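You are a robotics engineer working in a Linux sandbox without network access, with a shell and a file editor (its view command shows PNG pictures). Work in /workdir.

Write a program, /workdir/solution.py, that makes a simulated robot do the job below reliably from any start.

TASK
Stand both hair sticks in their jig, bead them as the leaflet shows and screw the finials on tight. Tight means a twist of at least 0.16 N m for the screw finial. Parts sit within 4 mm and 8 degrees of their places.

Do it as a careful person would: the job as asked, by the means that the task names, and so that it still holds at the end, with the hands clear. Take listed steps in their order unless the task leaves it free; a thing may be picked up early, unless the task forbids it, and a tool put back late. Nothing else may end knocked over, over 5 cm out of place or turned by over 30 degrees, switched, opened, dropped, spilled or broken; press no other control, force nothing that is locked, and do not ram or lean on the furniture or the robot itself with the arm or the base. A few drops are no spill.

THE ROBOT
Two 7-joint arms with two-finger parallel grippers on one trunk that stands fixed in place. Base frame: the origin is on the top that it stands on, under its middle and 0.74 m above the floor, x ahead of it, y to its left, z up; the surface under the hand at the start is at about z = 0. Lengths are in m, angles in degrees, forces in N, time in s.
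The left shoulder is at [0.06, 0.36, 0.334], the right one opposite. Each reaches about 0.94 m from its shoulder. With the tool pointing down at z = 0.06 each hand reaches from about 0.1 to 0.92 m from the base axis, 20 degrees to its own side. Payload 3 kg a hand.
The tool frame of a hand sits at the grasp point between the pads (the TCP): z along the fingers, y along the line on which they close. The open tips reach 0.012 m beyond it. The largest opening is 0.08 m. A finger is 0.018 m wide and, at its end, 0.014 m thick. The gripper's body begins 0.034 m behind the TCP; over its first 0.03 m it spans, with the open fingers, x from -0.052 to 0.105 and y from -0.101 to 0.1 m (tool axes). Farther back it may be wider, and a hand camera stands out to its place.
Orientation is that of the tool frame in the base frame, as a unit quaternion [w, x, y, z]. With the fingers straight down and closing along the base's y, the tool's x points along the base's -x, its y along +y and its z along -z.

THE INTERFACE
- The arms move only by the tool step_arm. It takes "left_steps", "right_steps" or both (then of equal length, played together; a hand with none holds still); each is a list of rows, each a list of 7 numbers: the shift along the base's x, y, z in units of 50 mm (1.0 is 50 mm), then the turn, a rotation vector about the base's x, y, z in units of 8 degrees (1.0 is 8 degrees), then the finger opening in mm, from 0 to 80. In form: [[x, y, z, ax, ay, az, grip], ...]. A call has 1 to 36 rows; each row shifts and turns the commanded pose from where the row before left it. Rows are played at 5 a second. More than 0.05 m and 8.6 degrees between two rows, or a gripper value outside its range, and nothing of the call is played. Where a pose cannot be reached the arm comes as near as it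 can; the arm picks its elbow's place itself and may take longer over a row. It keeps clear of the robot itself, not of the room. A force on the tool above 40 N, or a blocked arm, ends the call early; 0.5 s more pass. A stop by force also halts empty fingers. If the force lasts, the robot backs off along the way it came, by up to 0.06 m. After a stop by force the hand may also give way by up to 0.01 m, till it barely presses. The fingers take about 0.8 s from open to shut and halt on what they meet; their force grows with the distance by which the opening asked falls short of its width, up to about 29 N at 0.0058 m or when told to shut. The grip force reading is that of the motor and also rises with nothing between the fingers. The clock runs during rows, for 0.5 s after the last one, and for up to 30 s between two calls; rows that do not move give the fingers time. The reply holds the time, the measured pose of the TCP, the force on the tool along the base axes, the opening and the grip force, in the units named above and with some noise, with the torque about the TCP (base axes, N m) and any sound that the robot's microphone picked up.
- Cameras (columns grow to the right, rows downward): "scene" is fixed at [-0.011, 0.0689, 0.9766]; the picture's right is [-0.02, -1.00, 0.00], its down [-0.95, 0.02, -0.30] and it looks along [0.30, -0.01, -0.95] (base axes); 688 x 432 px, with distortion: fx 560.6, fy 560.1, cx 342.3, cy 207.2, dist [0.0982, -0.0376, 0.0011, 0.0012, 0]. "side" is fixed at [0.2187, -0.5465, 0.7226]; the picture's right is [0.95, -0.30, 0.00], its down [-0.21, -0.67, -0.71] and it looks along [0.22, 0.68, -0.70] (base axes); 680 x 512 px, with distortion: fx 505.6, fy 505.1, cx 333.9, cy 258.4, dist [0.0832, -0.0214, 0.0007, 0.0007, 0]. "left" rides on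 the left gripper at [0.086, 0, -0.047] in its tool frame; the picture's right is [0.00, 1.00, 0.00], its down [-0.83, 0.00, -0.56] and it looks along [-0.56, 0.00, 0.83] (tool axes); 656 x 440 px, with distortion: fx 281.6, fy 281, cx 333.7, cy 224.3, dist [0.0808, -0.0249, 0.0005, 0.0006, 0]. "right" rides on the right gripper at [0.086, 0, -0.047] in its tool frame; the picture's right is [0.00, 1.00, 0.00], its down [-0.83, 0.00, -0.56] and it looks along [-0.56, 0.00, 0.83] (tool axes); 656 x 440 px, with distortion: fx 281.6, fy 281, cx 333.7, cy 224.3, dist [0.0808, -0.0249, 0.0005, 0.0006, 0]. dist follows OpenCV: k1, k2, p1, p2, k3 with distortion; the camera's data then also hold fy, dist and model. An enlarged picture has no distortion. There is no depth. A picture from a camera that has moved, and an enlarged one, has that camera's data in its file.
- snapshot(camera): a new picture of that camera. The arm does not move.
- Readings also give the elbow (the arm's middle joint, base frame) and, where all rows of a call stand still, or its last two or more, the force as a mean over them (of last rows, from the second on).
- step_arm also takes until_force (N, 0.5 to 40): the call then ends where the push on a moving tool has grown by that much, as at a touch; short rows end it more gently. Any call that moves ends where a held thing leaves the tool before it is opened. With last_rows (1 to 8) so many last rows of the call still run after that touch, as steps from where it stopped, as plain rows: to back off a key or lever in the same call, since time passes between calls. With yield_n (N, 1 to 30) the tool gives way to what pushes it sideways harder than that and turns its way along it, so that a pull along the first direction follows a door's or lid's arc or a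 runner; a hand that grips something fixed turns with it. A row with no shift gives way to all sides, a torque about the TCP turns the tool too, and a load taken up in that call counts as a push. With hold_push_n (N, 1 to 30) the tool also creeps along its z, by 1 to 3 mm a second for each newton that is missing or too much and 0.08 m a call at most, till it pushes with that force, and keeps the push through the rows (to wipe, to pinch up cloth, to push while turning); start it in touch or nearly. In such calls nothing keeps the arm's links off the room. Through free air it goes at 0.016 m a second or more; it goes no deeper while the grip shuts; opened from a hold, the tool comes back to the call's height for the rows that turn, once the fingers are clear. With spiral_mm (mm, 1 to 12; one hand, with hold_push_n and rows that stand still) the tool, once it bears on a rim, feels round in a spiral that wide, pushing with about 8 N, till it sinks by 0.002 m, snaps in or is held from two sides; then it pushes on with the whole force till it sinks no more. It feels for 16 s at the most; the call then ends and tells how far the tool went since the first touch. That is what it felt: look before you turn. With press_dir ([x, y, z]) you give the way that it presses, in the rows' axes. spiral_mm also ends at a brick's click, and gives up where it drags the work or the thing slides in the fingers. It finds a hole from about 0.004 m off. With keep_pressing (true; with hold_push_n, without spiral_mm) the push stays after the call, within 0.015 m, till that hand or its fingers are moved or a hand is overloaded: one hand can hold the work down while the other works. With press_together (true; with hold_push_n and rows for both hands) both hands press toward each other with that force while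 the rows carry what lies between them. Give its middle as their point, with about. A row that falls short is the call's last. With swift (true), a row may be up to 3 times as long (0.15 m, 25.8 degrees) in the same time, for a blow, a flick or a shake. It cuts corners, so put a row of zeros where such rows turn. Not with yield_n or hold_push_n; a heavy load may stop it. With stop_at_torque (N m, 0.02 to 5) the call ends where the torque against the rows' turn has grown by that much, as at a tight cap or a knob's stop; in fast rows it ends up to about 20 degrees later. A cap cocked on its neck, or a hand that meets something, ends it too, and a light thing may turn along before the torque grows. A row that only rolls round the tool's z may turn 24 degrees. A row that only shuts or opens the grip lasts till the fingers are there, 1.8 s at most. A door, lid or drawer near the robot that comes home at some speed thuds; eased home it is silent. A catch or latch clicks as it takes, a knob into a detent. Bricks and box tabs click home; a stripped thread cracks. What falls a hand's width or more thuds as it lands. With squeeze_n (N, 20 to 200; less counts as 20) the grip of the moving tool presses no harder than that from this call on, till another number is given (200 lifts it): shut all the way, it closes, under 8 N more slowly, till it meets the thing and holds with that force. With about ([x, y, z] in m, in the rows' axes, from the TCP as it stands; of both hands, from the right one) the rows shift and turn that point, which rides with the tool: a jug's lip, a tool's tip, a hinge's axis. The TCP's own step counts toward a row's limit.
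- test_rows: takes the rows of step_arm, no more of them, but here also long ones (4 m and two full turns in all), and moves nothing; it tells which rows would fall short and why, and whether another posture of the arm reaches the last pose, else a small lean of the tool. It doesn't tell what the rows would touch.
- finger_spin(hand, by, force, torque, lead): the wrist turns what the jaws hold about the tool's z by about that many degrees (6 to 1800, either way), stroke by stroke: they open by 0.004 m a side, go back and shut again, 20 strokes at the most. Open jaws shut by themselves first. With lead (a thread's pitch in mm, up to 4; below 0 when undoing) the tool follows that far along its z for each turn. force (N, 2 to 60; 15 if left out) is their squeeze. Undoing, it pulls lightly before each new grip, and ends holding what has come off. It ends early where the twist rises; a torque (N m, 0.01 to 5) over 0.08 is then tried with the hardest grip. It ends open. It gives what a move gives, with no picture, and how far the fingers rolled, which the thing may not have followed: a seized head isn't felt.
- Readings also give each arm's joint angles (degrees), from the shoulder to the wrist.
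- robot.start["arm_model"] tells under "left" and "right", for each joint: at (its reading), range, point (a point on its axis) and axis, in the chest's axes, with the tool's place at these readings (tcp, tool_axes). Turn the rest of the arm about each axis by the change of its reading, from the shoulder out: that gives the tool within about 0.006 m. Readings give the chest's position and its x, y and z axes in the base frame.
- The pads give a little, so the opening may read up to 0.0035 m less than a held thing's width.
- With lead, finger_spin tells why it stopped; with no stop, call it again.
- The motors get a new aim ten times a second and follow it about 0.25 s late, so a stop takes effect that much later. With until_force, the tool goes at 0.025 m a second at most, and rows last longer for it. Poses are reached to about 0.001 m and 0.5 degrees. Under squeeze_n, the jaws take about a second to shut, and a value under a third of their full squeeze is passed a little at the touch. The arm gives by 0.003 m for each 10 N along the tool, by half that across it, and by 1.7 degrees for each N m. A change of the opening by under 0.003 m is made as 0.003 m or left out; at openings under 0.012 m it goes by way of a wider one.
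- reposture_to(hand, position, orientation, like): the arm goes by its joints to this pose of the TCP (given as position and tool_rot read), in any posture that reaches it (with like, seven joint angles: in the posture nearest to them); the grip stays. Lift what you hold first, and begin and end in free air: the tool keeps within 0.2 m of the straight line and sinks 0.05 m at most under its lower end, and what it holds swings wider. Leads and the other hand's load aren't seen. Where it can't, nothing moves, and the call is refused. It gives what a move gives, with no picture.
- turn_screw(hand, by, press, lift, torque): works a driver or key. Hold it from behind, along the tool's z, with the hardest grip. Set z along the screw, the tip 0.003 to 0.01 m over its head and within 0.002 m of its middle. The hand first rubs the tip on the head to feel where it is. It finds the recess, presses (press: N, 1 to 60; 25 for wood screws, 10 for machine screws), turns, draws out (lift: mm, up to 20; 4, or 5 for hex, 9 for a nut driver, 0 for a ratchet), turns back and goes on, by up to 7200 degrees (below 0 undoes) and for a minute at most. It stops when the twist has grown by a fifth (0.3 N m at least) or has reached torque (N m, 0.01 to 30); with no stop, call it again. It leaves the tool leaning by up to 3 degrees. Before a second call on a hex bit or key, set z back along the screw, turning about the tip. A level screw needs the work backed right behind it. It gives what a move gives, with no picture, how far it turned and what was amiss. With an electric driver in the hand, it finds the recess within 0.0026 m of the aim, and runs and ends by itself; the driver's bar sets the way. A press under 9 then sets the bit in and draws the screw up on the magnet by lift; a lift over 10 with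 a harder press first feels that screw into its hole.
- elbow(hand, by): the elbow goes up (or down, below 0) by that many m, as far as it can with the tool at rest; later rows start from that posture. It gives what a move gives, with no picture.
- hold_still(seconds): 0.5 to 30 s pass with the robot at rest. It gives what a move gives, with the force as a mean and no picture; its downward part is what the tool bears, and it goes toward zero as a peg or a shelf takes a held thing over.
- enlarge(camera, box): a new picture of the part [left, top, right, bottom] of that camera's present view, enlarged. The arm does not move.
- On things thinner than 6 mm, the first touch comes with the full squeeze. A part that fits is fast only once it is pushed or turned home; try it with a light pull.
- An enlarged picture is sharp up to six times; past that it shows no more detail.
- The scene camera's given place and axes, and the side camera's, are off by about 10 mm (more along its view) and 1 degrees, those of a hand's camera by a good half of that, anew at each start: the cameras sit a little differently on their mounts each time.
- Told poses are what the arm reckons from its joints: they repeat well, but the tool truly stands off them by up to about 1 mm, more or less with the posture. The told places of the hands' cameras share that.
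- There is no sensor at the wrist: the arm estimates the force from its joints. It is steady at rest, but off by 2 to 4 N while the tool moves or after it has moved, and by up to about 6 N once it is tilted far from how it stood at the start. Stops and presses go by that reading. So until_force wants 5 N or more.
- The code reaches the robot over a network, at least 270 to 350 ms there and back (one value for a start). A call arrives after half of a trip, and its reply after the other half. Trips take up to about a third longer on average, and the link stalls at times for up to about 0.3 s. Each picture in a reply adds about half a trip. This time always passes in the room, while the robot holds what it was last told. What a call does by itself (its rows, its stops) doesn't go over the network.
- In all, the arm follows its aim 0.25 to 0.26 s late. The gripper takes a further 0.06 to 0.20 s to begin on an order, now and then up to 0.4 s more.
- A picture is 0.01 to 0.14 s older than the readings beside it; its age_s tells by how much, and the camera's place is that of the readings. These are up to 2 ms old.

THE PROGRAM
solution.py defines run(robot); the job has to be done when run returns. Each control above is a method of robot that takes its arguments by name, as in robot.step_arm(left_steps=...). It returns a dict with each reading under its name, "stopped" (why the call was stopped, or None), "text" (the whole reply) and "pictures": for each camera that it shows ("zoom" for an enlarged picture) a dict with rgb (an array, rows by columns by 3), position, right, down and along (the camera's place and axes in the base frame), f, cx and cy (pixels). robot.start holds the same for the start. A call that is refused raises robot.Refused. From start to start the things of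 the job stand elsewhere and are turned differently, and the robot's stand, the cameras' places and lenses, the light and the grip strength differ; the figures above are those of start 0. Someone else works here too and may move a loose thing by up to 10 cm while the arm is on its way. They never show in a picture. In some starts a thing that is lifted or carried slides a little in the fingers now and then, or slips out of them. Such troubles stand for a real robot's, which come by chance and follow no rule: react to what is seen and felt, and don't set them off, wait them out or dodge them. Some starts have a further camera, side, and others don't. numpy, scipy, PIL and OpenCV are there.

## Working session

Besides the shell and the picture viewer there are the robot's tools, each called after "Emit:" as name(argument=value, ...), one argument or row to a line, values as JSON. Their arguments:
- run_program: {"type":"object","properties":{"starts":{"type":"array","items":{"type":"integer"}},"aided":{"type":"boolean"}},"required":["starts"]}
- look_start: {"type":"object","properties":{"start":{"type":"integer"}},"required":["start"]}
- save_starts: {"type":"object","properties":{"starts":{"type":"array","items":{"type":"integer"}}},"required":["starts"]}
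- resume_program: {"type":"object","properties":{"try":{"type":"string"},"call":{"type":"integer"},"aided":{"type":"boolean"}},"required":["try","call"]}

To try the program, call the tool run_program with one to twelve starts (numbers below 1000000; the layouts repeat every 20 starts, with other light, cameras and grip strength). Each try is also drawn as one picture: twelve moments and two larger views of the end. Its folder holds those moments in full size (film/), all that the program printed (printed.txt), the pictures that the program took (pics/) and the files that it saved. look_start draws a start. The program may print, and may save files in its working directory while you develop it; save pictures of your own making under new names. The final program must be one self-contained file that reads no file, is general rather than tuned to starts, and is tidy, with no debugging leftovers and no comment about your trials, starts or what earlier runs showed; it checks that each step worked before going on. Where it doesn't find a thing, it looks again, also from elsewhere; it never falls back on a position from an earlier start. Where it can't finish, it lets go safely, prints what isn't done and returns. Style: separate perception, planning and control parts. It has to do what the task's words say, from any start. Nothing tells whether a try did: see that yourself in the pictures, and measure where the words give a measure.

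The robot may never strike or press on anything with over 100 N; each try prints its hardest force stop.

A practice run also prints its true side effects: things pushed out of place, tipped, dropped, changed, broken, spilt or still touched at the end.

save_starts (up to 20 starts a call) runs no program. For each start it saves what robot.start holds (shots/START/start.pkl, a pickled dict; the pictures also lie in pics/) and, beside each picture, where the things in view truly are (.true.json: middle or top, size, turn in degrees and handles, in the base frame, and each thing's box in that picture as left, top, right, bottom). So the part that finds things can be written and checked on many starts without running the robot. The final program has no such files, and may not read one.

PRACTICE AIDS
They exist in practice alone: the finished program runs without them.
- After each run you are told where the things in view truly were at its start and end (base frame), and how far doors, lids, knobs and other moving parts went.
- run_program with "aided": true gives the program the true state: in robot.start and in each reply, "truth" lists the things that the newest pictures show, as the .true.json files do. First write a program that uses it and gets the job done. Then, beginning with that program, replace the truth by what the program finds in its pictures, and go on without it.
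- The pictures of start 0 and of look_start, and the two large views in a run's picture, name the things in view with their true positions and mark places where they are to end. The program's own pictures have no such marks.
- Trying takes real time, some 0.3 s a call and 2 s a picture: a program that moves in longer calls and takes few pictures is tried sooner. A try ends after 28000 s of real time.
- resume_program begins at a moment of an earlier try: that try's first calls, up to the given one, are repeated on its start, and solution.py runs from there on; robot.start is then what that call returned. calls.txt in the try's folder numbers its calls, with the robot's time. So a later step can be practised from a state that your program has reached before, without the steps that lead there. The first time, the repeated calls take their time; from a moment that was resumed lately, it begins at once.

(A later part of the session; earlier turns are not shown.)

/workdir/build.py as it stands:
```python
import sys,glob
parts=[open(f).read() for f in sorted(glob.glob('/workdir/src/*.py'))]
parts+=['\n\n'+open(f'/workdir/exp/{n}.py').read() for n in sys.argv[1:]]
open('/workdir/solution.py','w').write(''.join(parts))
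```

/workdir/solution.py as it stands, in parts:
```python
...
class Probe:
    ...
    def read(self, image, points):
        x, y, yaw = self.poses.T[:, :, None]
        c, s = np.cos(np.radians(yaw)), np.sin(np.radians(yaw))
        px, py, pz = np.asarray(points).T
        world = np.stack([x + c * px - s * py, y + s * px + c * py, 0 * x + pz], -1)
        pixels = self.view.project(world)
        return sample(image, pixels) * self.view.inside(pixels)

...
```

```bash
cd /workdir && cat src/m_job.py exp/trace.py
```

```text
# ======================================================================================
# Control: looking round
# ======================================================================================

class Scout:
    """Moves the hands to look at things, and enters what they see in the bench."""

    def __init__(self, robot, hands, ways):
        self.robot, self.hands, self.ways, self.bench = robot, hands, ways, ways.bench
        self.fixed = [name for name in robot.start["pictures"] if name not in SIDES]

    def start(self, way):
        """Parks the other arm and brings a way's own to its first pose."""
        if way is None:
            raise Trouble("neither arm can reach there")
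        self.hands[OTHER[way.side]].park()
        self.hands[way.side].go(way)
        return self.hands[way.side]

    def fixed_views(self):
        return [View(self.robot.snapshot(camera=name)["pictures"][name]) for name in self.fixed]

    def overviews(self):
        """Lists of views of the whole table, each from other places than the last."""
        for hand in self.hands.values():
            hand.park()
        yield [hand.eye.look() for hand in self.hands.values()]
        yield self.fixed_views()
        for y in (0.0, 0.35, -0.25, 0.7):
            way = self.ways.to_look(np.array([0.33, y, 0.0]), 0.5, (90, 75))
            if way:
                yield [self.start(way).eye.look()] + self.fixed_views()

    def survey(self, names):
        """Finds the larger things; views of the hands count for more, as their cameras' places are known."""
        wanted = list(names)
        for views in self.overviews():
            for name in list(wanted):
                found = max((hit for view in views for hit in search(view, name)), key=lambda hit: hit[0], default=None)
                if found and (name != "jig" or found[0] > 0.87):
                    self.bench.place(name, level_jig(found[1]) if name == "jig" else found[1])
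                    wanted.remove(name)
            if not wanted:
                return
        if set(wanted) - {"rest"} - set(self.bench.places):
            raise Trouble("cannot find the " + " or the ".join(wanted))

    def measure_jig(self):
        jig = self.bench.places["jig"]
        for elevations in ((70, 56), (90, 45), (62, 80)):
            way = self.ways.to_look(jig.p, 0.22, elevations, apart=0.1)
            views, = self.start(way).look_twice(way, (jig(JIG_SHAPE.points), 20 * MM))
            fit = find_jig(views, jig)
            if fit.support > 0.75:
                return self.bench.place("jig", fit.pose)
        raise Trouble("cannot make out the jig")

    def areas(self, *first):
        """Where to look for a loose thing: at the given points first, then all round the jig."""
        jig = self.bench.places["jig"].p * (1, 1, 0)
        tiles = [jig + (x, y, 0) for y in (0.0, 0.22, -0.22, 0.42) for x in (0.08, -0.12, 0.26)]
        return [*first, *sorted(tiles, key=lambda tile: np.linalg.norm(tile - first[0]))]

    def find_sticks(self, *first):
        """Finds at least one lying stick."""
        self.bench.sticks = []
        for area in self.areas(*first):
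            way = self.ways.to_look(area * (1, 1, 0), 0.3)
            if way is None:
                continue
            hand = self.start(way)
            view = hand.eye.look()
            for _, rest in search(view, "rest", area, 0.2)[:1]:
                self.bench.place("rest", rest)
            flats = [flat for score, flat in search(view, "stick", area, 0.22) if score > 0.72][:4]
            regions = [(flat(np.array([(-0.13, 0, 0.015), (0.13, 0, 0.015)])), 15 * MM) for flat in flats]
            for flat, views in zip(flats, hand.look_twice(way, *regions)):
                fit = find_lying_stick(views, flat)
                known = any(np.linalg.norm(stick(STICK_MIDDLE) - fit.pose(STICK_MIDDLE)) < 0.01 for stick in self.bench.sticks)
                if fit.support > 0.6 and not known:
                    self.bench.sticks.append(fit.pose)
            if self.bench.sticks:
                return
        raise Trouble("cannot find a stick")

    def read_board(self):
        """Finds the bead board and what stands on its pegs."""
        for elevations in ((75, 62), (90,), (55, 68)):
            board = self.bench.places["board"]
            hand = self.start(self.ways.to_look(board.p, 0.26, elevations, apart=0.0))
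            found = search(hand.eye.look(), "board", board.p, 0.2)
            if found and found[0][1].gap(board)[0] < 0.04:
                board = found[0][1]
                self.bench.place("board", board)
                view = hand.eye.zoom(board(PEGS), 22 * MM)
                found = [identify(view, board @ Pose(peg)) for peg in PEGS]
                self.bench.parts = [(part, fit.pose) for part, fit in filter(None, found)]
                return
            if found:
                self.bench.place("board", found[0][1])
            else:
                self.survey(["board"])
        raise Trouble("cannot make out the bead board")

    def find_part(self, part):
        """The pose of a loose part."""
        for look in (None, self.read_board):
            if look:
                look()
            for known, pose in self.bench.parts:
                if known == part:
                    return pose
        raise Trouble(f"cannot find a {part}")


def level_jig(flat):
    return Pose.flat(*flat.p[:2], flat.yaw % 180, JIG_HEIGHT)


# ======================================================================================
# Control: the steps of the job
# ======================================================================================

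class Job:
    """Does the steps, each with its own check, and tries again after a trouble."""

    TRIES = 6

    def __init__(self, robot):
        readings = dict(robot.start)
        planner = Planner(robot.start)
        self.hands = {side: Hand(robot, side, readings, planner) for side in SIDES}
        self.bench = Bench(planner.room)
        self.ways = Ways(planner, self.bench, readings)
        self.scout = Scout(robot, self.hands, self.ways)

    def steps(self):
        """The name and the doing of each step, in order."""
        yield "look at the bench", self.prepare
        for name in SLOTS:
            yield f"stand the {name} stick", partial(self.stand_stick, name)
        for name, part in BEADING:
            yield f"thread a {part} on the {name} stick", partial(self.thread_bead, name, part)
        for name in SLOTS:
            yield f"screw a finial on the {name} stick", partial(self.fit_finial, name)

    def attempt(self, title, step):
        """Whether a step was done in the end."""
        for _ in range(self.TRIES):
            try:
                step()
                return True
            except Trouble as trouble:
                print(f"Trouble at '{title}': {trouble}")
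                self.clear_hands()
        return False

    def clear_hands(self):
        """Frees the hands from the work, puts down what they hold and parks them."""
        for act in (self.back_off, self.put_away, Hand.park):
            for hand in sorted(self.hands.values(), key=lambda hand: hand.cargo is not None):
                try:
                    act(hand)
                except Trouble as trouble:
                    print(f"Trouble at clearing the hands: {trouble}")
        self.bench.sticks, self.bench.parts = [], []

    def back_off(self, hand):
        if hand.parked:
            return
        if hand.cargo is None and hand.opening < OPEN - 4:
            hand.release(OPEN)
        if hand.pose.p[2] < 0.27:
            hand.aim = hand.pose
            hand.rise(min(0.27 - hand.pose.p[2], 0.08), stride=0.01)

    def put_away(self, hand):
        if hand.cargo:
            self.lay_down(self.ways.to_lay(hand.side, hand.cargo))

    def lay_down(self, way):
        hand = self.scout.start(way)
        hand.reach(way.poses[1].shifted(UP * 0.02))
        hand.glide(way.poses[1].shifted(-UP * 0.012), stride=0.003, until_force=6)
        hand.rise(0.5 * MM)
        hand.release(hand.opening + 12)
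        hand.rise(0.08)

    def prepare(self):
        for hand in self.hands.values():
            hand.rise(max(0.42 - hand.pose.p[2], 0))
        for hand in self.hands.values():
            hand.park()
            for lean in (0, 25, -25):
                if not hand.eye.calibrated:
                    hand.travel(Planner.RESTING + (0, 0, 0, 0, 0, lean, 0))
                    hand.calibrate()
        self.scout.survey(["leaflet", "jig", "board", "rest"])
        self.scout.measure_jig()

    # ---------------------------------------------------------------- sticks

    def stand_stick(self, name):
        slot = self.bench.slot(name)
        if not self.bench.sticks:
            self.scout.find_sticks(self.bench.places.get("rest", slot).p)
        take = self.ways.to_take_for_standing(self.bench.sticks, slot)
        if take is None:
            self.move_stick(slot)
            take = self.ways.to_take_for_standing(self.bench.sticks, slot)
        if take is None:
            raise Trouble("no hand can stand a stick from where it lies")
        hand = self.take_stick(*take)
        self.insert_stick(hand, name)

    def move_stick(self, slot):
        """Lays a stick where there is room to take it the right way."""
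        takes = self.ways.stick_takes(self.bench.sticks, FETCHING_GRASPS)
        if not takes:
            raise Trouble("no hand can take a stick from where it lies")
        hand = self.take_stick(*takes[0])
        way = self.ways.to_lay_for_standing(hand.side, hand.cargo.held, slot)
        if way is None:
            raise Trouble("there is no room to lay the stick down")
        middle = (way.poses[1] @ hand.cargo.held)(STICK_MIDDLE)
        self.lay_down(way)
        self.scout.find_sticks(middle)

    def take_stick(self, way, stick, grasp):
        hand = self.hands[way.side]
        hand.set_grip(OPEN)
        self.scout.start(way)
        view = hand.eye.zoom(stick_ends(stick), 10 * MM)
        fit = find([view], STICK_SHAPE, stick, ((0, 3, 0.7), (1, 3, 0.7), (2, 3, 1)), 0.6, (1, 1, 1, 0.3, 0.3, FIXED), STICK_MIDDLE)
        if fit.support < 0.55:
            raise Trouble("the stick is no longer where it lay")
        shift = (fit.pose(STICK_MIDDLE) - stick(STICK_MIDDLE)) * (1, 1, 0)
        tool = way.poses[-1].shifted(shift)
        hand.reach(tool.shifted(UP * 0.025))
        if hand.glide(tool, stride=0.005, until_force=7) and hand.pose.p[2] > tool.p[2] + 2 * MM:
            raise Trouble("the fingers met something on their way to the stick")
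        self.bench.sticks.remove(stick)
        width = 4 * MM if grasp[0] > COLLAR_TOP else (8 if abs(stick.x[2]) < 0.7 else 5) * MM
        hand.take(stick.shifted(shift), width)
        hand.load = np.array([(*hand.cargo.held(UP * z), 0.008) for z in np.linspace(0, STICK_LENGTH, 13)])
        hand.reach(hand.aim.shifted(UP * 0.015), stride=0.005)
        hand.rise(0.1)
        hand.check_cargo()
        return hand

    def insert_stick(self, hand, name):
        """Lowers a stick into its slot while the other hand's camera watches the tip."""
        slot, watcher = self.bench.slot(name), self.hands[OTHER[hand.side]]
        way = self.ways.to_stand(hand.side, hand.cargo.held, slot)
        self.scout.start(way)
        watch = self.ways.to_watch(watcher.side, slot, way)
        self.bench.reserve(name, 0.08)
        try:
            watcher.set_grip(80)
            watcher.go(watch)
            for miss in (0, 0, 0, 0.8, -0.8, 1.6, -1.6, 0):
                mouth = self.aim_stick(hand, watcher, watch, name)
                if mouth and self.lower_stick(hand, mouth.shifted(miss * MM * slot.y)):
                    break
            else:
                raise Trouble("the stick does not go into its slot")
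        except Trouble:
            self.bench.room.solids.pop(name + " stick")
            raise
        self.bench.reserve(name)
        hand.release(OPEN)
        away = hand.aim.shifted(-0.035 * hand.aim.z)
        hand.reach(away, away.shifted(UP * 0.05), stride=0.015)
        self.check_standing(watcher, watch, name)
        watcher.park()

    def aim_stick(self, hand, watcher, watch, name):
        """Measures the held stick and its slot. Returns the slot, or None while the stick must be righted."""
        hand.check_cargo()
        slot, jig, stick = self.bench.slot(name), self.bench.places["jig"], hand.pose @ hand.cargo.held
        wide, close = watcher.look_twice(watch, (np.r_[stick(np.outer((0, COLLAR_TOP), UP)), [slot.p]], 30 * MM),
                                         (np.array([stick.p, slot.p]), 12 * MM))
        pivot = UP * (stick.inverse()(hand.pose.p))[2]
        seen, mouth = find_hanging_stick(wide, close, stick, pivot), find_slot(wide, close, jig, SLOTS[name])
        if seen.support < 0.45 or mouth.support < 0.5:
            raise Trouble("cannot make out the stick over its slot")
        hand.cargo.held = hand.pose.inverse() @ seen.pose
        upright = Pose(mouth.pose.p, turn_onto(seen.pose.z, UP) @ seen.pose.rot)
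        upright = upright.turned(turn(UP, wrap(slot.yaw - upright.yaw, 180)))
        hand.reach(upright.shifted(UP * 5 * MM) @ hand.cargo.held.inverse(), stride=0.012, rest=2)
        return upright if angle_between(seen.pose.z, UP) < 3 else None

    def lower_stick(self, hand, mouth):
        """Whether the stick went down to the bottom of its slot; if not, it is raised again."""
        tool = mouth @ hand.cargo.held.inverse()
        hand.glide(tool.shifted(UP * 3 * MM), tool.shifted(-UP * 8 * MM), stride=0.002, until_force=6)
        for force in (8, 14):
            hand.check_cargo()
            if 5 * MM < tool.p[2] - hand.pose.p[2] < SLOT_DEPTH - 3 * MM:
                hand.glide(tool.shifted(-UP * (SLOT_DEPTH + 6 * MM)), stride=0.004, until_force=force)
        if tool.p[2] - hand.pose.p[2] > SLOT_DEPTH - 3 * MM:
            return True
        hand.reach(tool.shifted(UP * 8 * MM), stride=0.008, rest=2)
        return False

    def check_standing(self, watcher, watch, name):
        stood = self.bench.slot(name).shifted(-UP * SLOT_DEPTH)
        views, = watcher.look_twice(watch, (stood(np.outer((SLOT_DEPTH, STICK_LENGTH), UP)), 12 * MM))
        fit = find(views, STOOD_SHAPE, stood, ((0, 4, 1), (1, 4, 1), (2, 8, 1)), 0.7, (2, 2, 2, 1, 1, 5), UP * COLLAR_TOP)
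        if fit.support < 0.4 or abs(fit.pose.p[2] - stood.p[2]) > 4 * MM:
            raise Trouble("the stick does not stand in its slot")
        self.bench.tips[name] = Pose(fit.pose(UP * STICK_LENGTH))

    # ---------------------------------------------------------------- beads

    def take_part(self, part, name):
        pose = self.scout.find_part(part)
        way = self.ways.to_take_part(part, pose, self.bench.tips[name])
        if way is None:
            raise Trouble(f"no hand can take the {part}")
        hand = self.hands[way.side]
        if abs(hand.opening - OPEN) > 3:
            hand.set_grip(OPEN)
        self.scout.start(way)
        fit = find_part([hand.eye.zoom(pose(part.middle), 13 * MM)], part, pose, (4, 4, 0.3))
        if fit.support < 0.55:
            raise Trouble(f"the {part} is no longer where it stood")
        tool = way.poses[-1].shifted(fit.pose(part.middle) - pose(part.middle))
        if hand.glide(tool.shifted(UP * 0.025), tool, stride=0.005, until_force=8) and hand.pose.p[2] > tool.p[2] + 2 * MM:
            raise Trouble(f"the fingers met something on their way to the {part}")
        self.bench.parts = [entry for entry in self.bench.parts if entry[1] is not pose]
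        hand.take(Pose(fit.pose.p, turn(UP, fit.pose.yaw if part is FINIAL else 0)), part.width)
        lifted = hand.aim.shifted(UP * 0.012)
        hand.reach(hand.aim.shifted(UP * 0.004), hand.aim.shifted(UP * 0.008), lifted, lifted.shifted(UP * 0.06))
        hand.check_cargo()
        hand.cargo.held = squared(hand.cargo.held)
        return hand

    def set_on_rod(self, hand, part, name, way, depth):
        """Brings a held part onto a rod's tip and at least so far down. Returns the tool's pose on the tip."""
        self.scout.start(way)
        looks = Way(way.side, way.poses[:2], way.joints, 0.0)
        for miss in (ORIGIN, ORIGIN, EX, -EX, EY, -EY):
            views, = hand.look_twice(looks, (self.bench.tips[name].p - 4 * MM * UP, 8 * MM))
            tip = find_rod_tip(views, self.bench.tips[name], self.bench.bare(name))
            hand.check_cargo()
            held = find_held_part(hand.eye.zoom((hand.pose @ hand.cargo.held)(part.middle), 15 * MM), part, hand.cargo.held)
            if tip.support < 0.4 or held.support < 0.45:
                raise Trouble(f"cannot make out the {part} and the rod's tip")
            self.bench.tips[name], hand.cargo.held = tip.pose, held.pose
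            tool = way.poses[2].turned(turn_onto((way.poses[2] @ held.pose).z, UP))
            tool = tool.shifted(tip.pose.p + 1.2 * MM * miss - tool(held.pose.p))
            hand.reach(tool.shifted(UP * 0.012), tool.shifted(UP * 3 * MM), stride=0.02, rest=2)
            hand.glide(tool.shifted(-UP * 7 * MM), stride=0.002, until_force=5)
            hand.check_cargo()
            if tool.p[2] - hand.pose.p[2] > depth:
                return tool
            hand.rise(0.025)
        raise Trouble(f"the {part} does not go onto the rod")

    def thread_bead(self, name, part):
        hand = self.take_part(part, name)
        way = self.ways.to_thread(hand.side, hand.cargo.held, self.bench.tips[name])
        tool = self.set_on_rod(hand, part, name, way, 5 * MM)
        lowest = max(way.poses[-1].p[2], tool.p[2] - self.bench.bare(name) + 2 * MM)
        hand.glide(tool.shifted(UP * (lowest - tool.p[2])), stride=0.005, until_force=7)
        hand.release(OPEN)
        hand.reach(tool.shifted(UP * 0.03), rest=2)
        if not self.sits(hand, name, part):
            raise Trouble(f"the {part} does not sit on the stick")
        self.bench.beads[name].append(part)

    def sits(self, hand, name, part):
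        """Whether a part is seen next above a stick's beads."""
        slot, tip = self.bench.slot(name), self.bench.tips[name]
        foot = Pose(tip.p + unit(slot.p - tip.p) * self.bench.bare(name))
        fit = find_part([hand.eye.zoom(foot(part.middle), 14 * MM)], part, foot, (3, 3, 0.5))
        return fit.support > 0.4

    # ---------------------------------------------------------------- finials

    def fit_finial(self, name):
        hand = self.take_part(FINIAL, name)
        way = self.ways.to_screw(hand.side, hand.cargo.held, self.bench.tips[name])
        tool = self.set_on_rod(hand, FINIAL, name, way, 1.5 * MM)
        centre = hand.pose(hand.cargo.held.p)
        shift = np.clip((self.bench.slot(name).p - centre) * (1, 1, 0), -2 * MM, 2 * MM)
        start = Pose(hand.pose.p + shift, tool.rot)
        self.bench.reserve(name, 0.013)
        hand.cargo = None
        Screwing(hand, start, centre + shift, 30.0 * (len(way.poses) - 3)).run()
        hand.release(OPEN)
        hand.rise(0.04, rest=2)
        if not self.sits(hand, name, FINIAL):
            raise Trouble("the finial does not sit on the beads")


def squared(held):
    """A round part's pose in the tool's frame, turned about its bore so that its y lies along the tool's."""
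    across = held.inverse().rot @ EY
    return held @ Pose.flat(0, 0, heading_of(across) - 90)


class Screwing:
    """Turns a finial down its rod, stroke by stroke, till the twist tells that it is tight."""

    PLAY = 21.0

    def __init__(self, hand, start, centre, span):
        self.hand, self.start, self.centre, self.span = hand, start, centre, span
        self.angle = self.turned = 0.0
        self.idle, self.twists = [], []

    def path(self, angle, lead):
        """Poses from the present angle to another, sinking with the thread if `lead`."""
        sunk = self.start.turned(turn(UP, -self.angle), self.centre).shifted(-UP * THREAD_PITCH * self.turned / 360)
        poses = orbit(sunk, self.centre, angle - self.angle)[1:]
        sink = lead * THREAD_PITCH * (angle - self.angle) / 360
        return [pose.shifted(-UP * sink * (k + 1) / len(poses)) for k, pose in enumerate(poses)]

    def drive(self, angle, **options):
        poses = self.path(angle, True)
        stopped = self.hand.glide(*poses, **options)
        if stopped and "torque" not in stopped:
            raise Trouble(f"the turning was stopped: {stopped}")
        if stopped:
            now = -heading_of(self.hand.pose.rot @ self.start.rot.T @ EX)
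            angle = self.angle + wrap(now - (self.angle + angle) / 2) + (angle - self.angle) / 2
        self.turned += angle - self.angle
        self.angle = angle
        return self.hand.twist - (np.median(self.idle) if self.idle else 0.0)

    def regrip(self):
        self.hand.set_grip(OPEN - 2)
        self.hand.reach(*self.path(0.0, False), swing=15, swift=True, rest=2)
        self.angle = 0.0
        self.hand.set_grip(0)
        if not 15 < self.hand.opening < 21:
            raise Trouble("the finial is not between the fingers")
        self.idle.append(self.hand.twist)

    def level(self):
        """The twist that the last small steps took: the mean of their higher half."""
        return float(np.mean(np.sort(self.twists[-8:])[-4:])) if len(self.twists) >= 8 else 0.0

    def run(self):
        self.hand.reach(self.start)
        self.idle.append(self.hand.twist)
        twist = 0.0
        while not (twist > TIGHT and self.angle >= self.PLAY and self.level() > (0.24 if len(self.twists) < 30 else 0.2)):
            if self.turned > 11 * 360 or len(self.twists) > 60:
                raise Trouble("the finial does not come tight")
            if self.angle > self.span - 4:
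                self.regrip()
            if self.turned > 4 * 360 and (twist > 0.1 or self.level() > 0.12 or 0 < len(self.twists) % 8 < 3):
                twist = self.drive(min(self.angle + 10, self.span), swing=4)
                self.twists.append(twist)
            else:
                twist = self.drive(self.span, swing=15, swift=True, stop_at_torque=0.15)
        self.hand.reach(*self.path(self.angle - self.PLAY, False), swing=4, rest=2)


def run(robot):
    job = Job(robot)
    steps = list(job.steps())
    while steps and job.attempt(*steps[0]):
        steps.pop(0)
    job.clear_hands()
    print("Not done: " + "; ".join(title for title, _ in steps) if steps else "Both hair sticks are done.")
import pickle as _pk, sys as _sys, time as _time, traceback as _tb
_LOG=open('trace.txt','w'); _DATA=[]; _ST={'t':0.,'n':0}
def _log(*a): print(f"[{_ST['n']:3d} {_ST['t']:6.1f}]",*a,file=_LOG,flush=True)
def _f(p): return '('+' '.join(f'{v*1000:.1f}' for v in p)+')'
class _Rec:
    def __init__(s,r): s._r=r; s.start=r.start; s.Refused=r.Refused
    def __getattr__(s,n):
        f=getattr(s._r,n)
        def g(**kw):
            _ST['n']+=1
            try: out=f(**kw)
            except s.Refused as e: _log('REFUSED',n,e); raise
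            _ST['t']=out.get('time',_ST['t'])
            if n in('step_arm','reposture_to'):
                side=kw.get('hand') or ('left' if 'left_steps' in kw else 'right')
                extra=[l[:160] for l in out['text'].split('\n') if not l.startswith(('left_','right_','chest','time','left joints','right joints'))]
                who=[f.name for f in _tb.extract_stack()[:-1] if f.name not in('call','play','glide','reach','rise','go','start','g','w')][-2:]
                _log(' .',side[0],n[:4],'/'.join(who),_f(out[side+'_position']),'g%.1f'%(out[side+'_grip_width']*1000),'F',out[side+'_wrist_force'],'Mz',out[side+'_moment'][2],*extra)
            if out.get('truth'): _ST['truth']=out['truth']; _DATA.append(('truth',_ST['n'],out['truth']))
            return out
        return g
_placed=Eye.placed
def _pl(self,picture):
    v=_placed(self,picture); v.n=_ST['n']; _DATA.append(('view',v.n,self.hand.side,(v.pose.p,v.pose.rot),(v.tool.p,v.tool.rot),v.boxes)); return v
Eye.placed=_pl
def _desc(r):
    if isinstance(r,Fit): return f'sup {r.support:.2f} p {_f(r.pose.p)} z {np.round(r.pose.z,3)} yaw {r.pose.yaw:.1f}'
    if isinstance(r,Way): return f'way {r.side} cost {r.cost:.2f} n {len(r.poses)} p {_f(r.poses[0].p)} z {np.round(r.poses[0].z,2)} j {np.round(r.joints)}'
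    if isinstance(r,Pose): return _f(r.p)+f' yaw {r.yaw:.1f}'
    if isinstance(r,(tuple,list)): return '; '.join(_desc(x) for x in r[:5])
    if isinstance(r,View): return f'#{getattr(r,"n","?")}'
    if isinstance(r,float): return f'{r:.3f}'
    return str(r)
def _watch(owner,name,show=True):
    f=getattr(owner,name) if isinstance(owner,type) else owner[name]
    def w(*a,**k):
        t=_time.process_time(); r=f(*a,**k)
        views=[v.n for x in a for v in (x if isinstance(x,list) else [x]) if isinstance(v,View) and hasattr(v,'n')]
        tags=[str(x) for x in a if isinstance(x,(str,Part))]
        poses=[(x.p,x.rot) for x in a if isinstance(x,Pose)]
        if isinstance(r,Fit): _DATA.append(('fit',_ST['n'],name,views,tags,poses,(r.pose.p,r.pose.rot),r.support))
        if show and _sys._getframe(1).f_code.co_name not in('identify','<listcomp>','find_held_part','find_part','find_slot','find_rod_tip','find_hanging_stick','to_take_part','to_take_for_standing'): _log(name,*tags,views or '',_desc(r),f'{_time.process_time()-t:.1f}s')
        return r
    setattr(owner,name,w) if isinstance(owner,type) else owner.__setitem__(name,w)
for _n in [n for n in list(globals()) if n.startswith('find') or n=='search']: _watch(globals(),_n)
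for _n in [n for n in vars(Ways) if n.startswith('to_') and n!='to_take']: _watch(Ways,_n)
_watch(Eye,'settle_mount'); _watch(Screwing,'drive')
_rb=Scout.read_board
def _rb2(self): _rb(self); _log('board',[str(p) for p,_ in self.bench.parts])
Scout.read_board=_rb2
_print=print
def print(*a,**k):
    if 'file' in k: return _print(*a,**k)
    _print(f"[{_ST['n']} {_ST['t']:.0f}s]",*a,**k); _log('PRINT',*a)
_att=Job.attempt
def _att2(self,title,step): _log('=====',title); return _att(self,title,step)
Job.attempt=_att2
_run=run
def run(robot):
    t=_time.time()
    try: _run(_Rec(robot))
    finally: _pk.dump(_DATA,open('data.pkl','wb')); _print(f'real {_time.time()-t:.0f}s cpu {_time.process_time():.0f}s')
```

```bash
cd /workdir && python3 build.py trace && python3 -c "import ast;ast.parse(open('solution.py').read())"
```

```text
(no output)
```

Emit:
run_program(
  starts=[2],
  aided=true,
)

```text
start 2: the program ran to its end; ended at 182 s after 109 calls; force stops 0; side effects: none; picture: runs/015_start2/film.png
truly, at the start (base frame, m): hair stick middle [0.333, 0.215, 0.025], turned 23.0 degrees; spacer bead middle [0.389, -0.231, 0.024], turned -95.0 degrees; round bead middle [0.289, -0.273, 0.028], turned -95.0 degrees; barrel bead middle [0.345, -0.177, 0.028], turned -95.0 degrees; round bead middle [0.437, -0.235, 0.028], turned -95.0 degrees; spacer bead middle [0.337, -0.277, 0.024], turned -95.0 degrees; hair stick middle [0.379, 0.234, 0.025], turned 23.0 degrees; round bead middle [0.297, -0.173, 0.028], turned -95.0 degrees; barrel bead middle [0.385, -0.281, 0.028], turned -95.0 degrees; barrel bead middle [0.341, -0.227, 0.028], turned -95.0 degrees; round bead middle [0.441, -0.185, 0.028], turned -95.0 degrees; screw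 finial middle [0.293, -0.223, 0.03], turned 85.0 degrees; screw finial middle [0.432, -0.285, 0.03], turned 85.0 degrees; bead board middle [0.365, -0.229, 0.013], turned -95.0 degrees; leaflet middle [0.617, -0.049, 0.133], turned -89.0 degrees; snap pearl middle [0.397, -0.5, 0.027], turned 90.0 degrees
truly, at the end (base frame, m): hair stick middle [0.285, 0.02, 0.102], turned -86.0 degrees; spacer bead middle [0.389, -0.231, 0.024], turned -95.0 degrees; round bead middle [0.289, -0.273, 0.028], turned -95.0 degrees; barrel bead middle [0.345, -0.177, 0.028], turned -95.0 degrees; round bead middle [0.437, -0.235, 0.028], turned -95.0 degrees; spacer bead middle [0.337, -0.277, 0.024], turned -95.0 degrees; hair stick middle [0.285, -0.06, 0.102], turned -82.0 degrees; round bead middle [0.297, -0.173, 0.028], turned -95.0 degrees; barrel bead middle [0.385, -0.281, 0.028], turned -95.0 degrees; barrel bead middle [0.341, -0.227, 0.028], turned -95.0 degrees; round bead middle [0.441, -0.185, 0.028], turned -95.0 degrees; screw finial middle [0.293, -0.223, 0.03], turned 85.0 degrees; screw finial middle [0.432, -0.285, 0.03], turned 85.0 degrees
[106 173s] Trouble at 'thread a red round bead on the right stick': neither arm can reach there
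[109 181s] Trouble at 'thread a red round bead on the right stick': neither arm can reach there
[109 181s] Trouble at 'thread a red round bead on the right stick': neither arm can reach there
[109 181s] Trouble at 'thread a red round bead on the right stick': neither arm can reach there
[109 181s] Trouble at 'thread a red round bead on the right stick': neither arm can reach there
[109 181s] Trouble at 'thread a red round bead on the right stick': neither arm can reach there
[109 181s] Not done: thread a red round bead on the right stick; thread a gold spacer bead on the left stick; thread a yellow barrel bead on the right stick; thread a teal round bead on the left stick; thread a white barrel bead on the right stick; thread a white barrel bead on the left stick; thread a purple round bead on the right stick; thread a red round bead on the left stick; thread a gold spacer bead on the left stick; screw a finial on the right stick; screw a finial on the left stick
real 234s cpu 22s
```

```bash
cd /workdir && cut -c1-200 runs/015_start2/trace.txt
```

```text
[  0    0.0] ===== look at the bench
[  1    1.5]  . l step attempt/prepare (632.5 142.3 420.2) g79.9 F [-0.6, 0.9, -0.4] Mz -0.01
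[  2    3.8]  . r step attempt/prepare (487.4 -274.0 420.2) g79.9 F [0.7, 1.5, -0.9] Mz -0.12
[  3    5.6]  . l repo park/travel (517.8 273.3 542.7) g79.9 F [0.3, 1.0, 0.6] Mz -0.04
[  4    7.5]  . l repo park/travel (357.4 360.1 601.1) g79.9 F [1.8, 1.8, -1.0] Mz 0.0
[  5    8.5]  . l repo prepare/travel (357.9 360.1 601.2) g79.9 F [1.3, 1.8, -0.8] Mz -0.01
[  6   10.3]  . l step calibrate/set_grip (357.9 360.1 601.2) g24.0 F [1.1, 1.6, -0.6] Mz -0.02
[ 10   13.9]  . l step calibrate/set_grip (357.9 360.1 601.1) g79.9 F [1.4, 1.7, -0.7] Mz -0.02
[ 12   13.9] settle_mount  sup 1.00 p (0.1 0.1 -0.1) z [-0.001 -0.004  1.   ] yaw 0.1 0.0s
[ 13   16.7]  . r repo park/travel (357.5 -359.7 601.0) g79.9 F [1.2, 1.5, -1.2] Mz -0.07
[ 14   17.8]  . r repo prepare/travel (357.7 -359.6 601.0) g79.9 F [1.4, 1.5, -0.8] Mz -0.07
[ 15   19.4]  . r step calibrate/set_grip (357.7 -359.8 600.9) g24.0 F [1.6, 0.9, -0.4] Mz -0.11
[ 19   23.0]  . r step calibrate/set_grip (357.7 -359.8 600.8) g79.7 F [1.5, 0.8, -0.4] Mz -0.12
[ 21   23.0] settle_mount  sup 1.00 p (0.0 0.0 -0.0) z [ 0. -0.  1.] yaw -0.0 0.0s
[ 23   23.0] search leaflet [22] 0.988; (520.5 -56.0 0.0) yaw -88.0 0.1s
[ 23   23.0] search leaflet [23] 0.988; (520.5 -51.0 0.0) yaw -89.0 0.1s
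[ 23   23.0] search jig [22] 0.954; (284.0 -18.0 0.0) yaw 90.0 0.1s
[ 23   23.0] search jig [23] 1.000; (284.0 -18.0 0.0) yaw 91.0 0.2s
[ 23   23.0] search board [22]  0.4s
[ 23   23.0] search board [23] 0.976; (363.0 -228.0 0.0) yaw -95.0 0.3s
[ 23   23.0] search rest [22] 0.925; (347.0 240.0 0.0) yaw -67.0 0.2s
[ 23   23.0] search rest [23]  0.3s
[ 23   23.0] to_look  way right cost 0.19 n 2 p (325.4 -46.3 205.7) z [-0.12 -0.21 -0.97] j [ 50.  -5.   0. 142.  -3.  56.  -8.] 0.7s
[ 24   29.2]  . r repo measure_jig/travel (431.9 -188.6 412.6) g79.7 F [0.9, 0.2, -0.2] Mz 0.02
[ 25   31.0]  . r repo measure_jig/travel (324.9 -45.5 205.6) g79.7 F [2.6, -0.6, -1.3] Mz -0.03
[ 26   32.0]  . r step prepare/measure_jig (325.3 -45.9 205.7) g79.7 F [2.6, -0.4, -1.3] Mz -0.04
[ 28   34.5]  . r step measure_jig/look_twice (238.5 3.6 205.8) g79.7 F [1.4, 0.4, -0.4] Mz 0.05
[ 29   34.5] find_jig [27, 29] sup 0.94 p (285.1 -19.1 66.1) z [ 0. -0.  1.] yaw 89.9 0.4s
[ 29   34.5] ===== stand the right stick
[ 29   34.5] to_look  way right cost 0.13 n 2 p (366.1 193.0 214.9) z [-0.12 -0.21 -0.97] j [61. 29.  0. 92.  0. 73.  1.] 0.9s
[ 30   37.9]  . r repo find_sticks/travel (303.4 109.7 222.7) g79.7 F [-0.2, -0.3, -2.5] Mz -0.12
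[ 31   39.6]  . r repo find_sticks/travel (366.1 193.5 214.9) g79.7 F [0.8, 0.4, -1.0] Mz 0.01
[ 32   40.7]  . r step stand_stick/find_sticks (366.0 193.2 214.9) g79.7 F [0.7, 0.3, -0.9] Mz 0.01
[ 33   40.7] search rest [33] 0.972; (352.0 239.0 0.0) yaw -67.0 0.1s
[ 33   40.7] search stick [33] 0.972; (321.0 253.2 0.0) yaw -68.0; 0.969; (368.0 273.2 0.0) yaw -68.0; 0.754; (328.0 287.2 0.0) yaw -159.0 0.2s
[ 37   44.7]  . r step find_sticks/look_twice (296.6 233.1 214.4) g79.7 F [2.0, -0.9, -0.5] Mz -0.04
[ 40   44.7] find_lying_stick [34, 38] sup 0.91 p (297.3 300.3 25.3) z [ 0.391 -0.92   0.002] yaw 23.0 2.6s
[ 40   44.7] find_lying_stick [35, 39] sup 0.95 p (343.4 320.0 25.4) z [ 0.39  -0.921  0.003] yaw 23.0 2.3s
[ 40   44.7] find_lying_stick [36, 40] sup 0.48 p (383.9 315.6 22.6) z [-0.92  -0.391 -0.   ] yaw -67.0 2.2s
[ 40   44.7] to_take_for_standing  way right cost 0.36 n 2 p (396.6 194.5 118.0) z [-0.19  0.46 -0.87] j [ 56.  31.   0. 113.  54.  31.  78.]; (343.4 320.0 25.4) yaw 23.0; 0.135; 30; 0.000 0.7s
[ 41   55.6]  . r step take_stick/set_grip (296.7 233.1 214.4) g29.8 F [2.1, -0.9, -0.4] Mz -0.03
[ 42   58.3]  . r repo take_stick/travel (397.1 194.2 117.7) g29.8 F [-1.2, -0.2, -0.1] Mz -0.13
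[ 43   59.3]  . r step stand_stick/take_stick (396.9 194.4 117.7) g29.8 F [-1.6, 0.2, 0.4] Mz -0.12
[ 44   59.3] find [44] sup 0.77 p (343.8 318.7 25.8) z [ 0.391 -0.92   0.002] yaw 23.0 0.1s
[ 45   61.4]  . r step stand_stick/take_stick (397.1 193.1 53.0) g29.8 F [1.1, -1.1, 0.5] Mz 0.04
[ 46   63.4]  . r step stand_stick/take_stick (397.6 193.2 27.5) g29.8 F [1.1, -0.9, 0.5] Mz 0.04
[ 47   65.0]  . r step take/set_grip (397.4 193.2 27.4) g2.9 F [1.1, -0.9, 0.5] Mz 0.04
[ 48   66.6]  . r step stand_stick/take_stick (397.1 193.5 42.8) g2.9 F [-0.3, -0.7, -0.6] Mz -0.07
[ 49   68.4]  . r step stand_stick/take_stick (397.3 193.1 142.8) g2.9 F [1.9, -1.4, -0.9] Mz 0.01
[ 49   68.4] to_stand right  way right cost 0.29 n 4 p (286.7 -59.6 227.6) z [-0.87 -0.   -0.5 ] j [  37.   10.   -1.  128.   31.   96. -157.] 0.1s
[ 50   72.2]  . r repo insert_stick/travel (421.2 55.2 279.2) g2.9 F [1.2, 0.7, -1.9] Mz 0.21
[ 51   76.2]  . r repo insert_stick/travel (286.5 -59.9 227.1) g2.9 F [1.8, 0.0, -1.8] Mz 0.11
[ 52   77.2]  . r step stand_stick/insert_stick (286.5 -59.8 227.0) g2.9 F [1.2, 0.0, -2.0] Mz 0.09
[ 52   77.2] to_watch left  way left cost 1.59 n 2 p (384.3 82.1 158.9) z [-0.34 -0.94 -0.01] j [ 11.  23.   0. 142.  82.  91.  15.] 2.5s
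[ 53   81.0]  . l step insert_stick/set_grip (357.8 360.2 601.1) g79.9 F [1.8, 1.5, -0.7] Mz -0.09
[ 54   82.9]  . l repo insert_stick/travel (420.6 180.6 368.0) g79.9 F [0.0, 2.0, 1.4] Mz 0.16
[ 55   84.9]  . l repo insert_stick/travel (384.1 82.3 159.1) g79.9 F [1.1, 4.8, -2.0] Mz 0.1
[ 56   85.9]  . l step stand_stick/insert_stick (384.3 82.4 159.3) g79.9 F [1.4, 4.5, -2.0] Mz 0.05
[ 59   88.7]  . l step aim_stick/look_twice (299.6 113.0 159.0) g79.9 F [1.6, 4.4, -2.2] Mz -0.09
[ 61   88.7] find_hanging_stick [57, 60, 58, 61] sup 0.93 p (284.1 -61.1 90.4) z [0.003 0.011 1.   ] yaw -97.6 0.7s
[ 61   88.7] find_slot [57, 60, 58, 61] sup 0.99 p (285.4 -58.4 65.8) z [-0. -0.  1.] yaw 89.9 0.1s
[ 62   91.9]  . r step insert_stick/aim_stick (287.0 -57.9 207.6) g2.9 F [1.8, 0.6, -0.6] Mz 0.02
[ 63   94.3]  . r step insert_stick/lower_stick (287.5 -58.2 194.6) g2.9 F [1.6, 0.2, 0.0] Mz 0.15
[ 64   98.0]  . r step insert_stick/lower_stick (287.4 -58.6 147.0) g2.6 F [2.4, -0.6, 1.0] Mz 0.11 stopped in row 14 (right hand): the force on the tool changed by as much as was asked; the commanded
[ 65   99.5]  . r step release/set_grip (287.4 -58.6 146.9) g29.8 F [2.4, 0.8, 0.0] Mz 0.11
[ 66  101.9]  . r step stand_stick/insert_stick (317.1 -54.6 214.3) g29.8 F [1.8, 1.4, -1.4] Mz 0.17
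[ 68  104.2]  . l step check_standing/look_twice (384.4 81.9 158.9) g79.9 F [1.8, 3.4, -2.4] Mz -0.09
[ 69  104.2] find [67, 69] sup 0.90 p (285.6 -59.3 10.2) z [-0.     0.001  1.   ] yaw 93.7 0.1s
[ 70  107.1]  . l repo park/travel (489.3 257.6 436.4) g79.9 F [0.1, 0.5, -0.5] Mz -0.06
[ 71  108.9]  . l repo park/travel (357.2 360.4 601.1) g79.9 F [0.0, 0.9, -2.8] Mz 0.06
[ 71  108.9] ===== stand the left stick
[ 71  108.9] to_take_for_standing  way right cost 0.74 n 2 p (350.8 174.4 122.4) z [-0.1   0.24 -0.97] j [ 74.  26. -13. 119.  35.  30.  99.]; (297.3 300.3 25.3) yaw 23.0; 0.135; 15; 0.200 0.4s
[ 72  110.5]  . r step take_stick/set_grip (316.9 -54.4 214.2) g29.8 F [1.8, 1.1, -1.2] Mz 0.14
[ 73  113.2]  . r repo take_stick/travel (349.6 43.3 217.8) g29.8 F [2.4, -0.4, -3.1] Mz -0.02
[ 74  115.8]  . r repo take_stick/travel (364.2 149.8 266.2) g29.8 F [1.5, -0.9, 0.0] Mz 0.03
[ 75  119.7]  . r repo take_stick/travel (350.7 174.7 122.3) g29.8 F [0.3, -1.1, 1.0] Mz 0.03
[ 76  120.8]  . r step stand_stick/take_stick (350.7 174.7 122.5) g29.8 F [0.3, -1.0, 1.0] Mz 0.03
[ 77  120.8] find [77] sup 0.90 p (298.4 298.5 23.0) z [ 0.39  -0.921  0.005] yaw 23.0 0.1s
[ 78  122.9]  . r step stand_stick/take_stick (351.7 172.8 56.5) g29.8 F [0.7, -1.5, 1.7] Mz 0.03
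[ 79  124.9]  . r step stand_stick/take_stick (351.8 172.9 32.2) g29.8 F [0.8, -0.5, 1.5] Mz -0.02
[ 80  126.5]  . r step take/set_grip (351.9 172.9 32.3) g2.6 F [1.5, 0.5, 0.9] Mz 0.08
[ 81  128.2]  . r step stand_stick/take_stick (352.0 172.5 47.0) g2.6 F [0.7, -0.8, -0.9] Mz -0.03
[ 82  130.0]  . r step stand_stick/take_stick (352.0 172.0 146.6) g2.6 F [1.3, -0.3, -0.8] Mz 0.09
[ 82  130.0] to_stand right  way right cost 0.32 n 4 p (291.7 20.8 227.6) z [-0.97 -0.   -0.26] j [  40.   26.    0.  111.   40.  109. -153.] 0.1s
[ 83  132.9]  . r repo insert_stick/travel (320.9 174.5 213.3) g2.6 F [1.2, -0.2, -0.8] Mz -0.03
[ 84  135.7]  . r repo insert_stick/travel (289.1 158.4 296.4) g2.6 F [2.1, -0.3, -1.8] Mz -0.03
[ 85  139.1]  . r repo insert_stick/travel (291.4 20.4 227.6) g2.6 F [1.2, 1.8, -0.6] Mz 0.25
[ 86  140.1]  . r step stand_stick/insert_stick (291.4 20.4 227.5) g2.6 F [2.8, 1.2, -0.6] Mz 0.16
[ 86  140.1] to_watch left  way left cost 1.56 n 2 p (384.4 162.1 158.9) z [-0.34 -0.94 -0.01] j [ -0.  22.  -0. 143.  70.  95.  14.] 2.3s
[ 87  143.7]  . l step insert_stick/set_grip (358.0 360.0 600.9) g79.9 F [-0.4, 1.0, -2.5] Mz 0.04
[ 88  145.4]  . l repo insert_stick/travel (455.1 276.3 420.4) g79.9 F [0.5, 0.8, -2.0] Mz -0.04
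[ 89  147.5]  . l repo insert_stick/travel (384.6 162.4 158.5) g79.9 F [2.4, 4.4, -0.8] Mz -0.03
[ 90  148.6]  . l step stand_stick/insert_stick (384.6 162.4 158.7) g79.9 F [2.4, 4.5, -1.0] Mz -0.02
[ 93  151.3]  . l step aim_stick/look_twice (299.5 192.6 158.6) g79.9 F [2.4, 4.4, -1.1] Mz -0.01
[ 95  151.3] find_hanging_stick [91, 94, 92, 95] sup 0.92 p (284.0 21.2 89.9) z [0.011 0.003 1.   ] yaw -83.1 0.6s
[ 95  151.3] find_slot [91, 94, 92, 95] sup 0.96 p (285.7 21.8 66.1) z [-0. -0.  1.] yaw 90.0 0.1s
[ 96  154.6]  . r step insert_stick/aim_stick (291.3 19.4 208.9) g2.9 F [2.3, 0.4, 0.0] Mz 0.13
[ 97  156.9]  . r step insert_stick/lower_stick (291.6 19.8 195.8) g2.9 F [1.7, 0.0, 0.9] Mz -0.06
[ 98  160.8]  . r step insert_stick/lower_stick (291.8 19.8 148.4) g2.9 F [2.0, 0.1, 0.8] Mz 0.03 stopped in row 15 (right hand): the force on the tool changed by as much as was asked; the commanded p
[ 99  162.4]  . r step release/set_grip (291.8 19.8 148.4) g30.0 F [2.0, 0.2, -0.4] Mz 0.03
[100  164.8]  . r step stand_stick/insert_stick (325.4 15.9 207.8) g30.0 F [2.9, 0.1, -1.2] Mz 0.07
[102  167.0]  . l step check_standing/look_twice (384.0 161.5 158.5) g79.9 F [1.4, 3.6, -0.8] Mz 0.01
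[103  167.0] find [101, 103] sup 0.95 p (285.8 21.3 10.7) z [0.002 0.002 1.   ] yaw 90.4 0.1s
[104  169.9]  . l repo park/travel (437.6 284.5 242.3) g79.9 F [-0.6, 1.9, -1.5] Mz 0.02
[105  171.6]  . l repo park/travel (440.9 320.6 426.7) g79.9 F [-1.3, 0.9, -0.3] Mz -0.01
[106  173.4]  . l repo park/travel (357.6 360.3 601.2) g79.9 F [-0.2, 1.2, 0.1] Mz 0.03
[106  173.4] ===== thread a red round bead on the right stick
[106  173.4] to_look  None 0.0s
[106  173.4] PRINT Trouble at 'thread a red round bead on the right stick': neither arm can reach there
[107  175.9]  . r step clear_hands/back_off (325.1 16.3 269.8) g30.0 F [1.4, -0.2, -2.5] Mz -0.11
[108  178.7]  . r repo park/travel (413.7 -160.3 439.3) g30.0 F [1.0, 0.5, -1.2] Mz 0.05
[109  181.4]  . r repo park/travel (357.9 -360.0 600.9) g30.0 F [2.2, 0.4, 1.0] Mz 0.02
[109  181.4] to_look  None 0.0s
[109  181.4] PRINT Trouble at 'thread a red round bead on the right stick': neither arm can reach there
[109  181.4] to_look  None 0.0s
[109  181.4] PRINT Trouble at 'thread a red round bead on the right stick': neither arm can reach there
[109  181.4] to_look  None 0.0s
[109  181.4] PRINT Trouble at 'thread a red round bead on the right stick': neither arm can reach there
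[109  181.4] to_look  None 0.0s
[109  181.4] PRINT Trouble at 'thread a red round bead on the right stick': neither arm can reach there
[109  181.4] to_look  None 0.0s
[109  181.4] PRINT Trouble at 'thread a red round bead on the right stick': neither arm can reach there
[109  181.4] PRINT Not done: thread a red round bead on the right stick; thread a gold spacer bead on the left stick; thread a yellow barrel bead on the right stick; thread a teal round bead on the le
```

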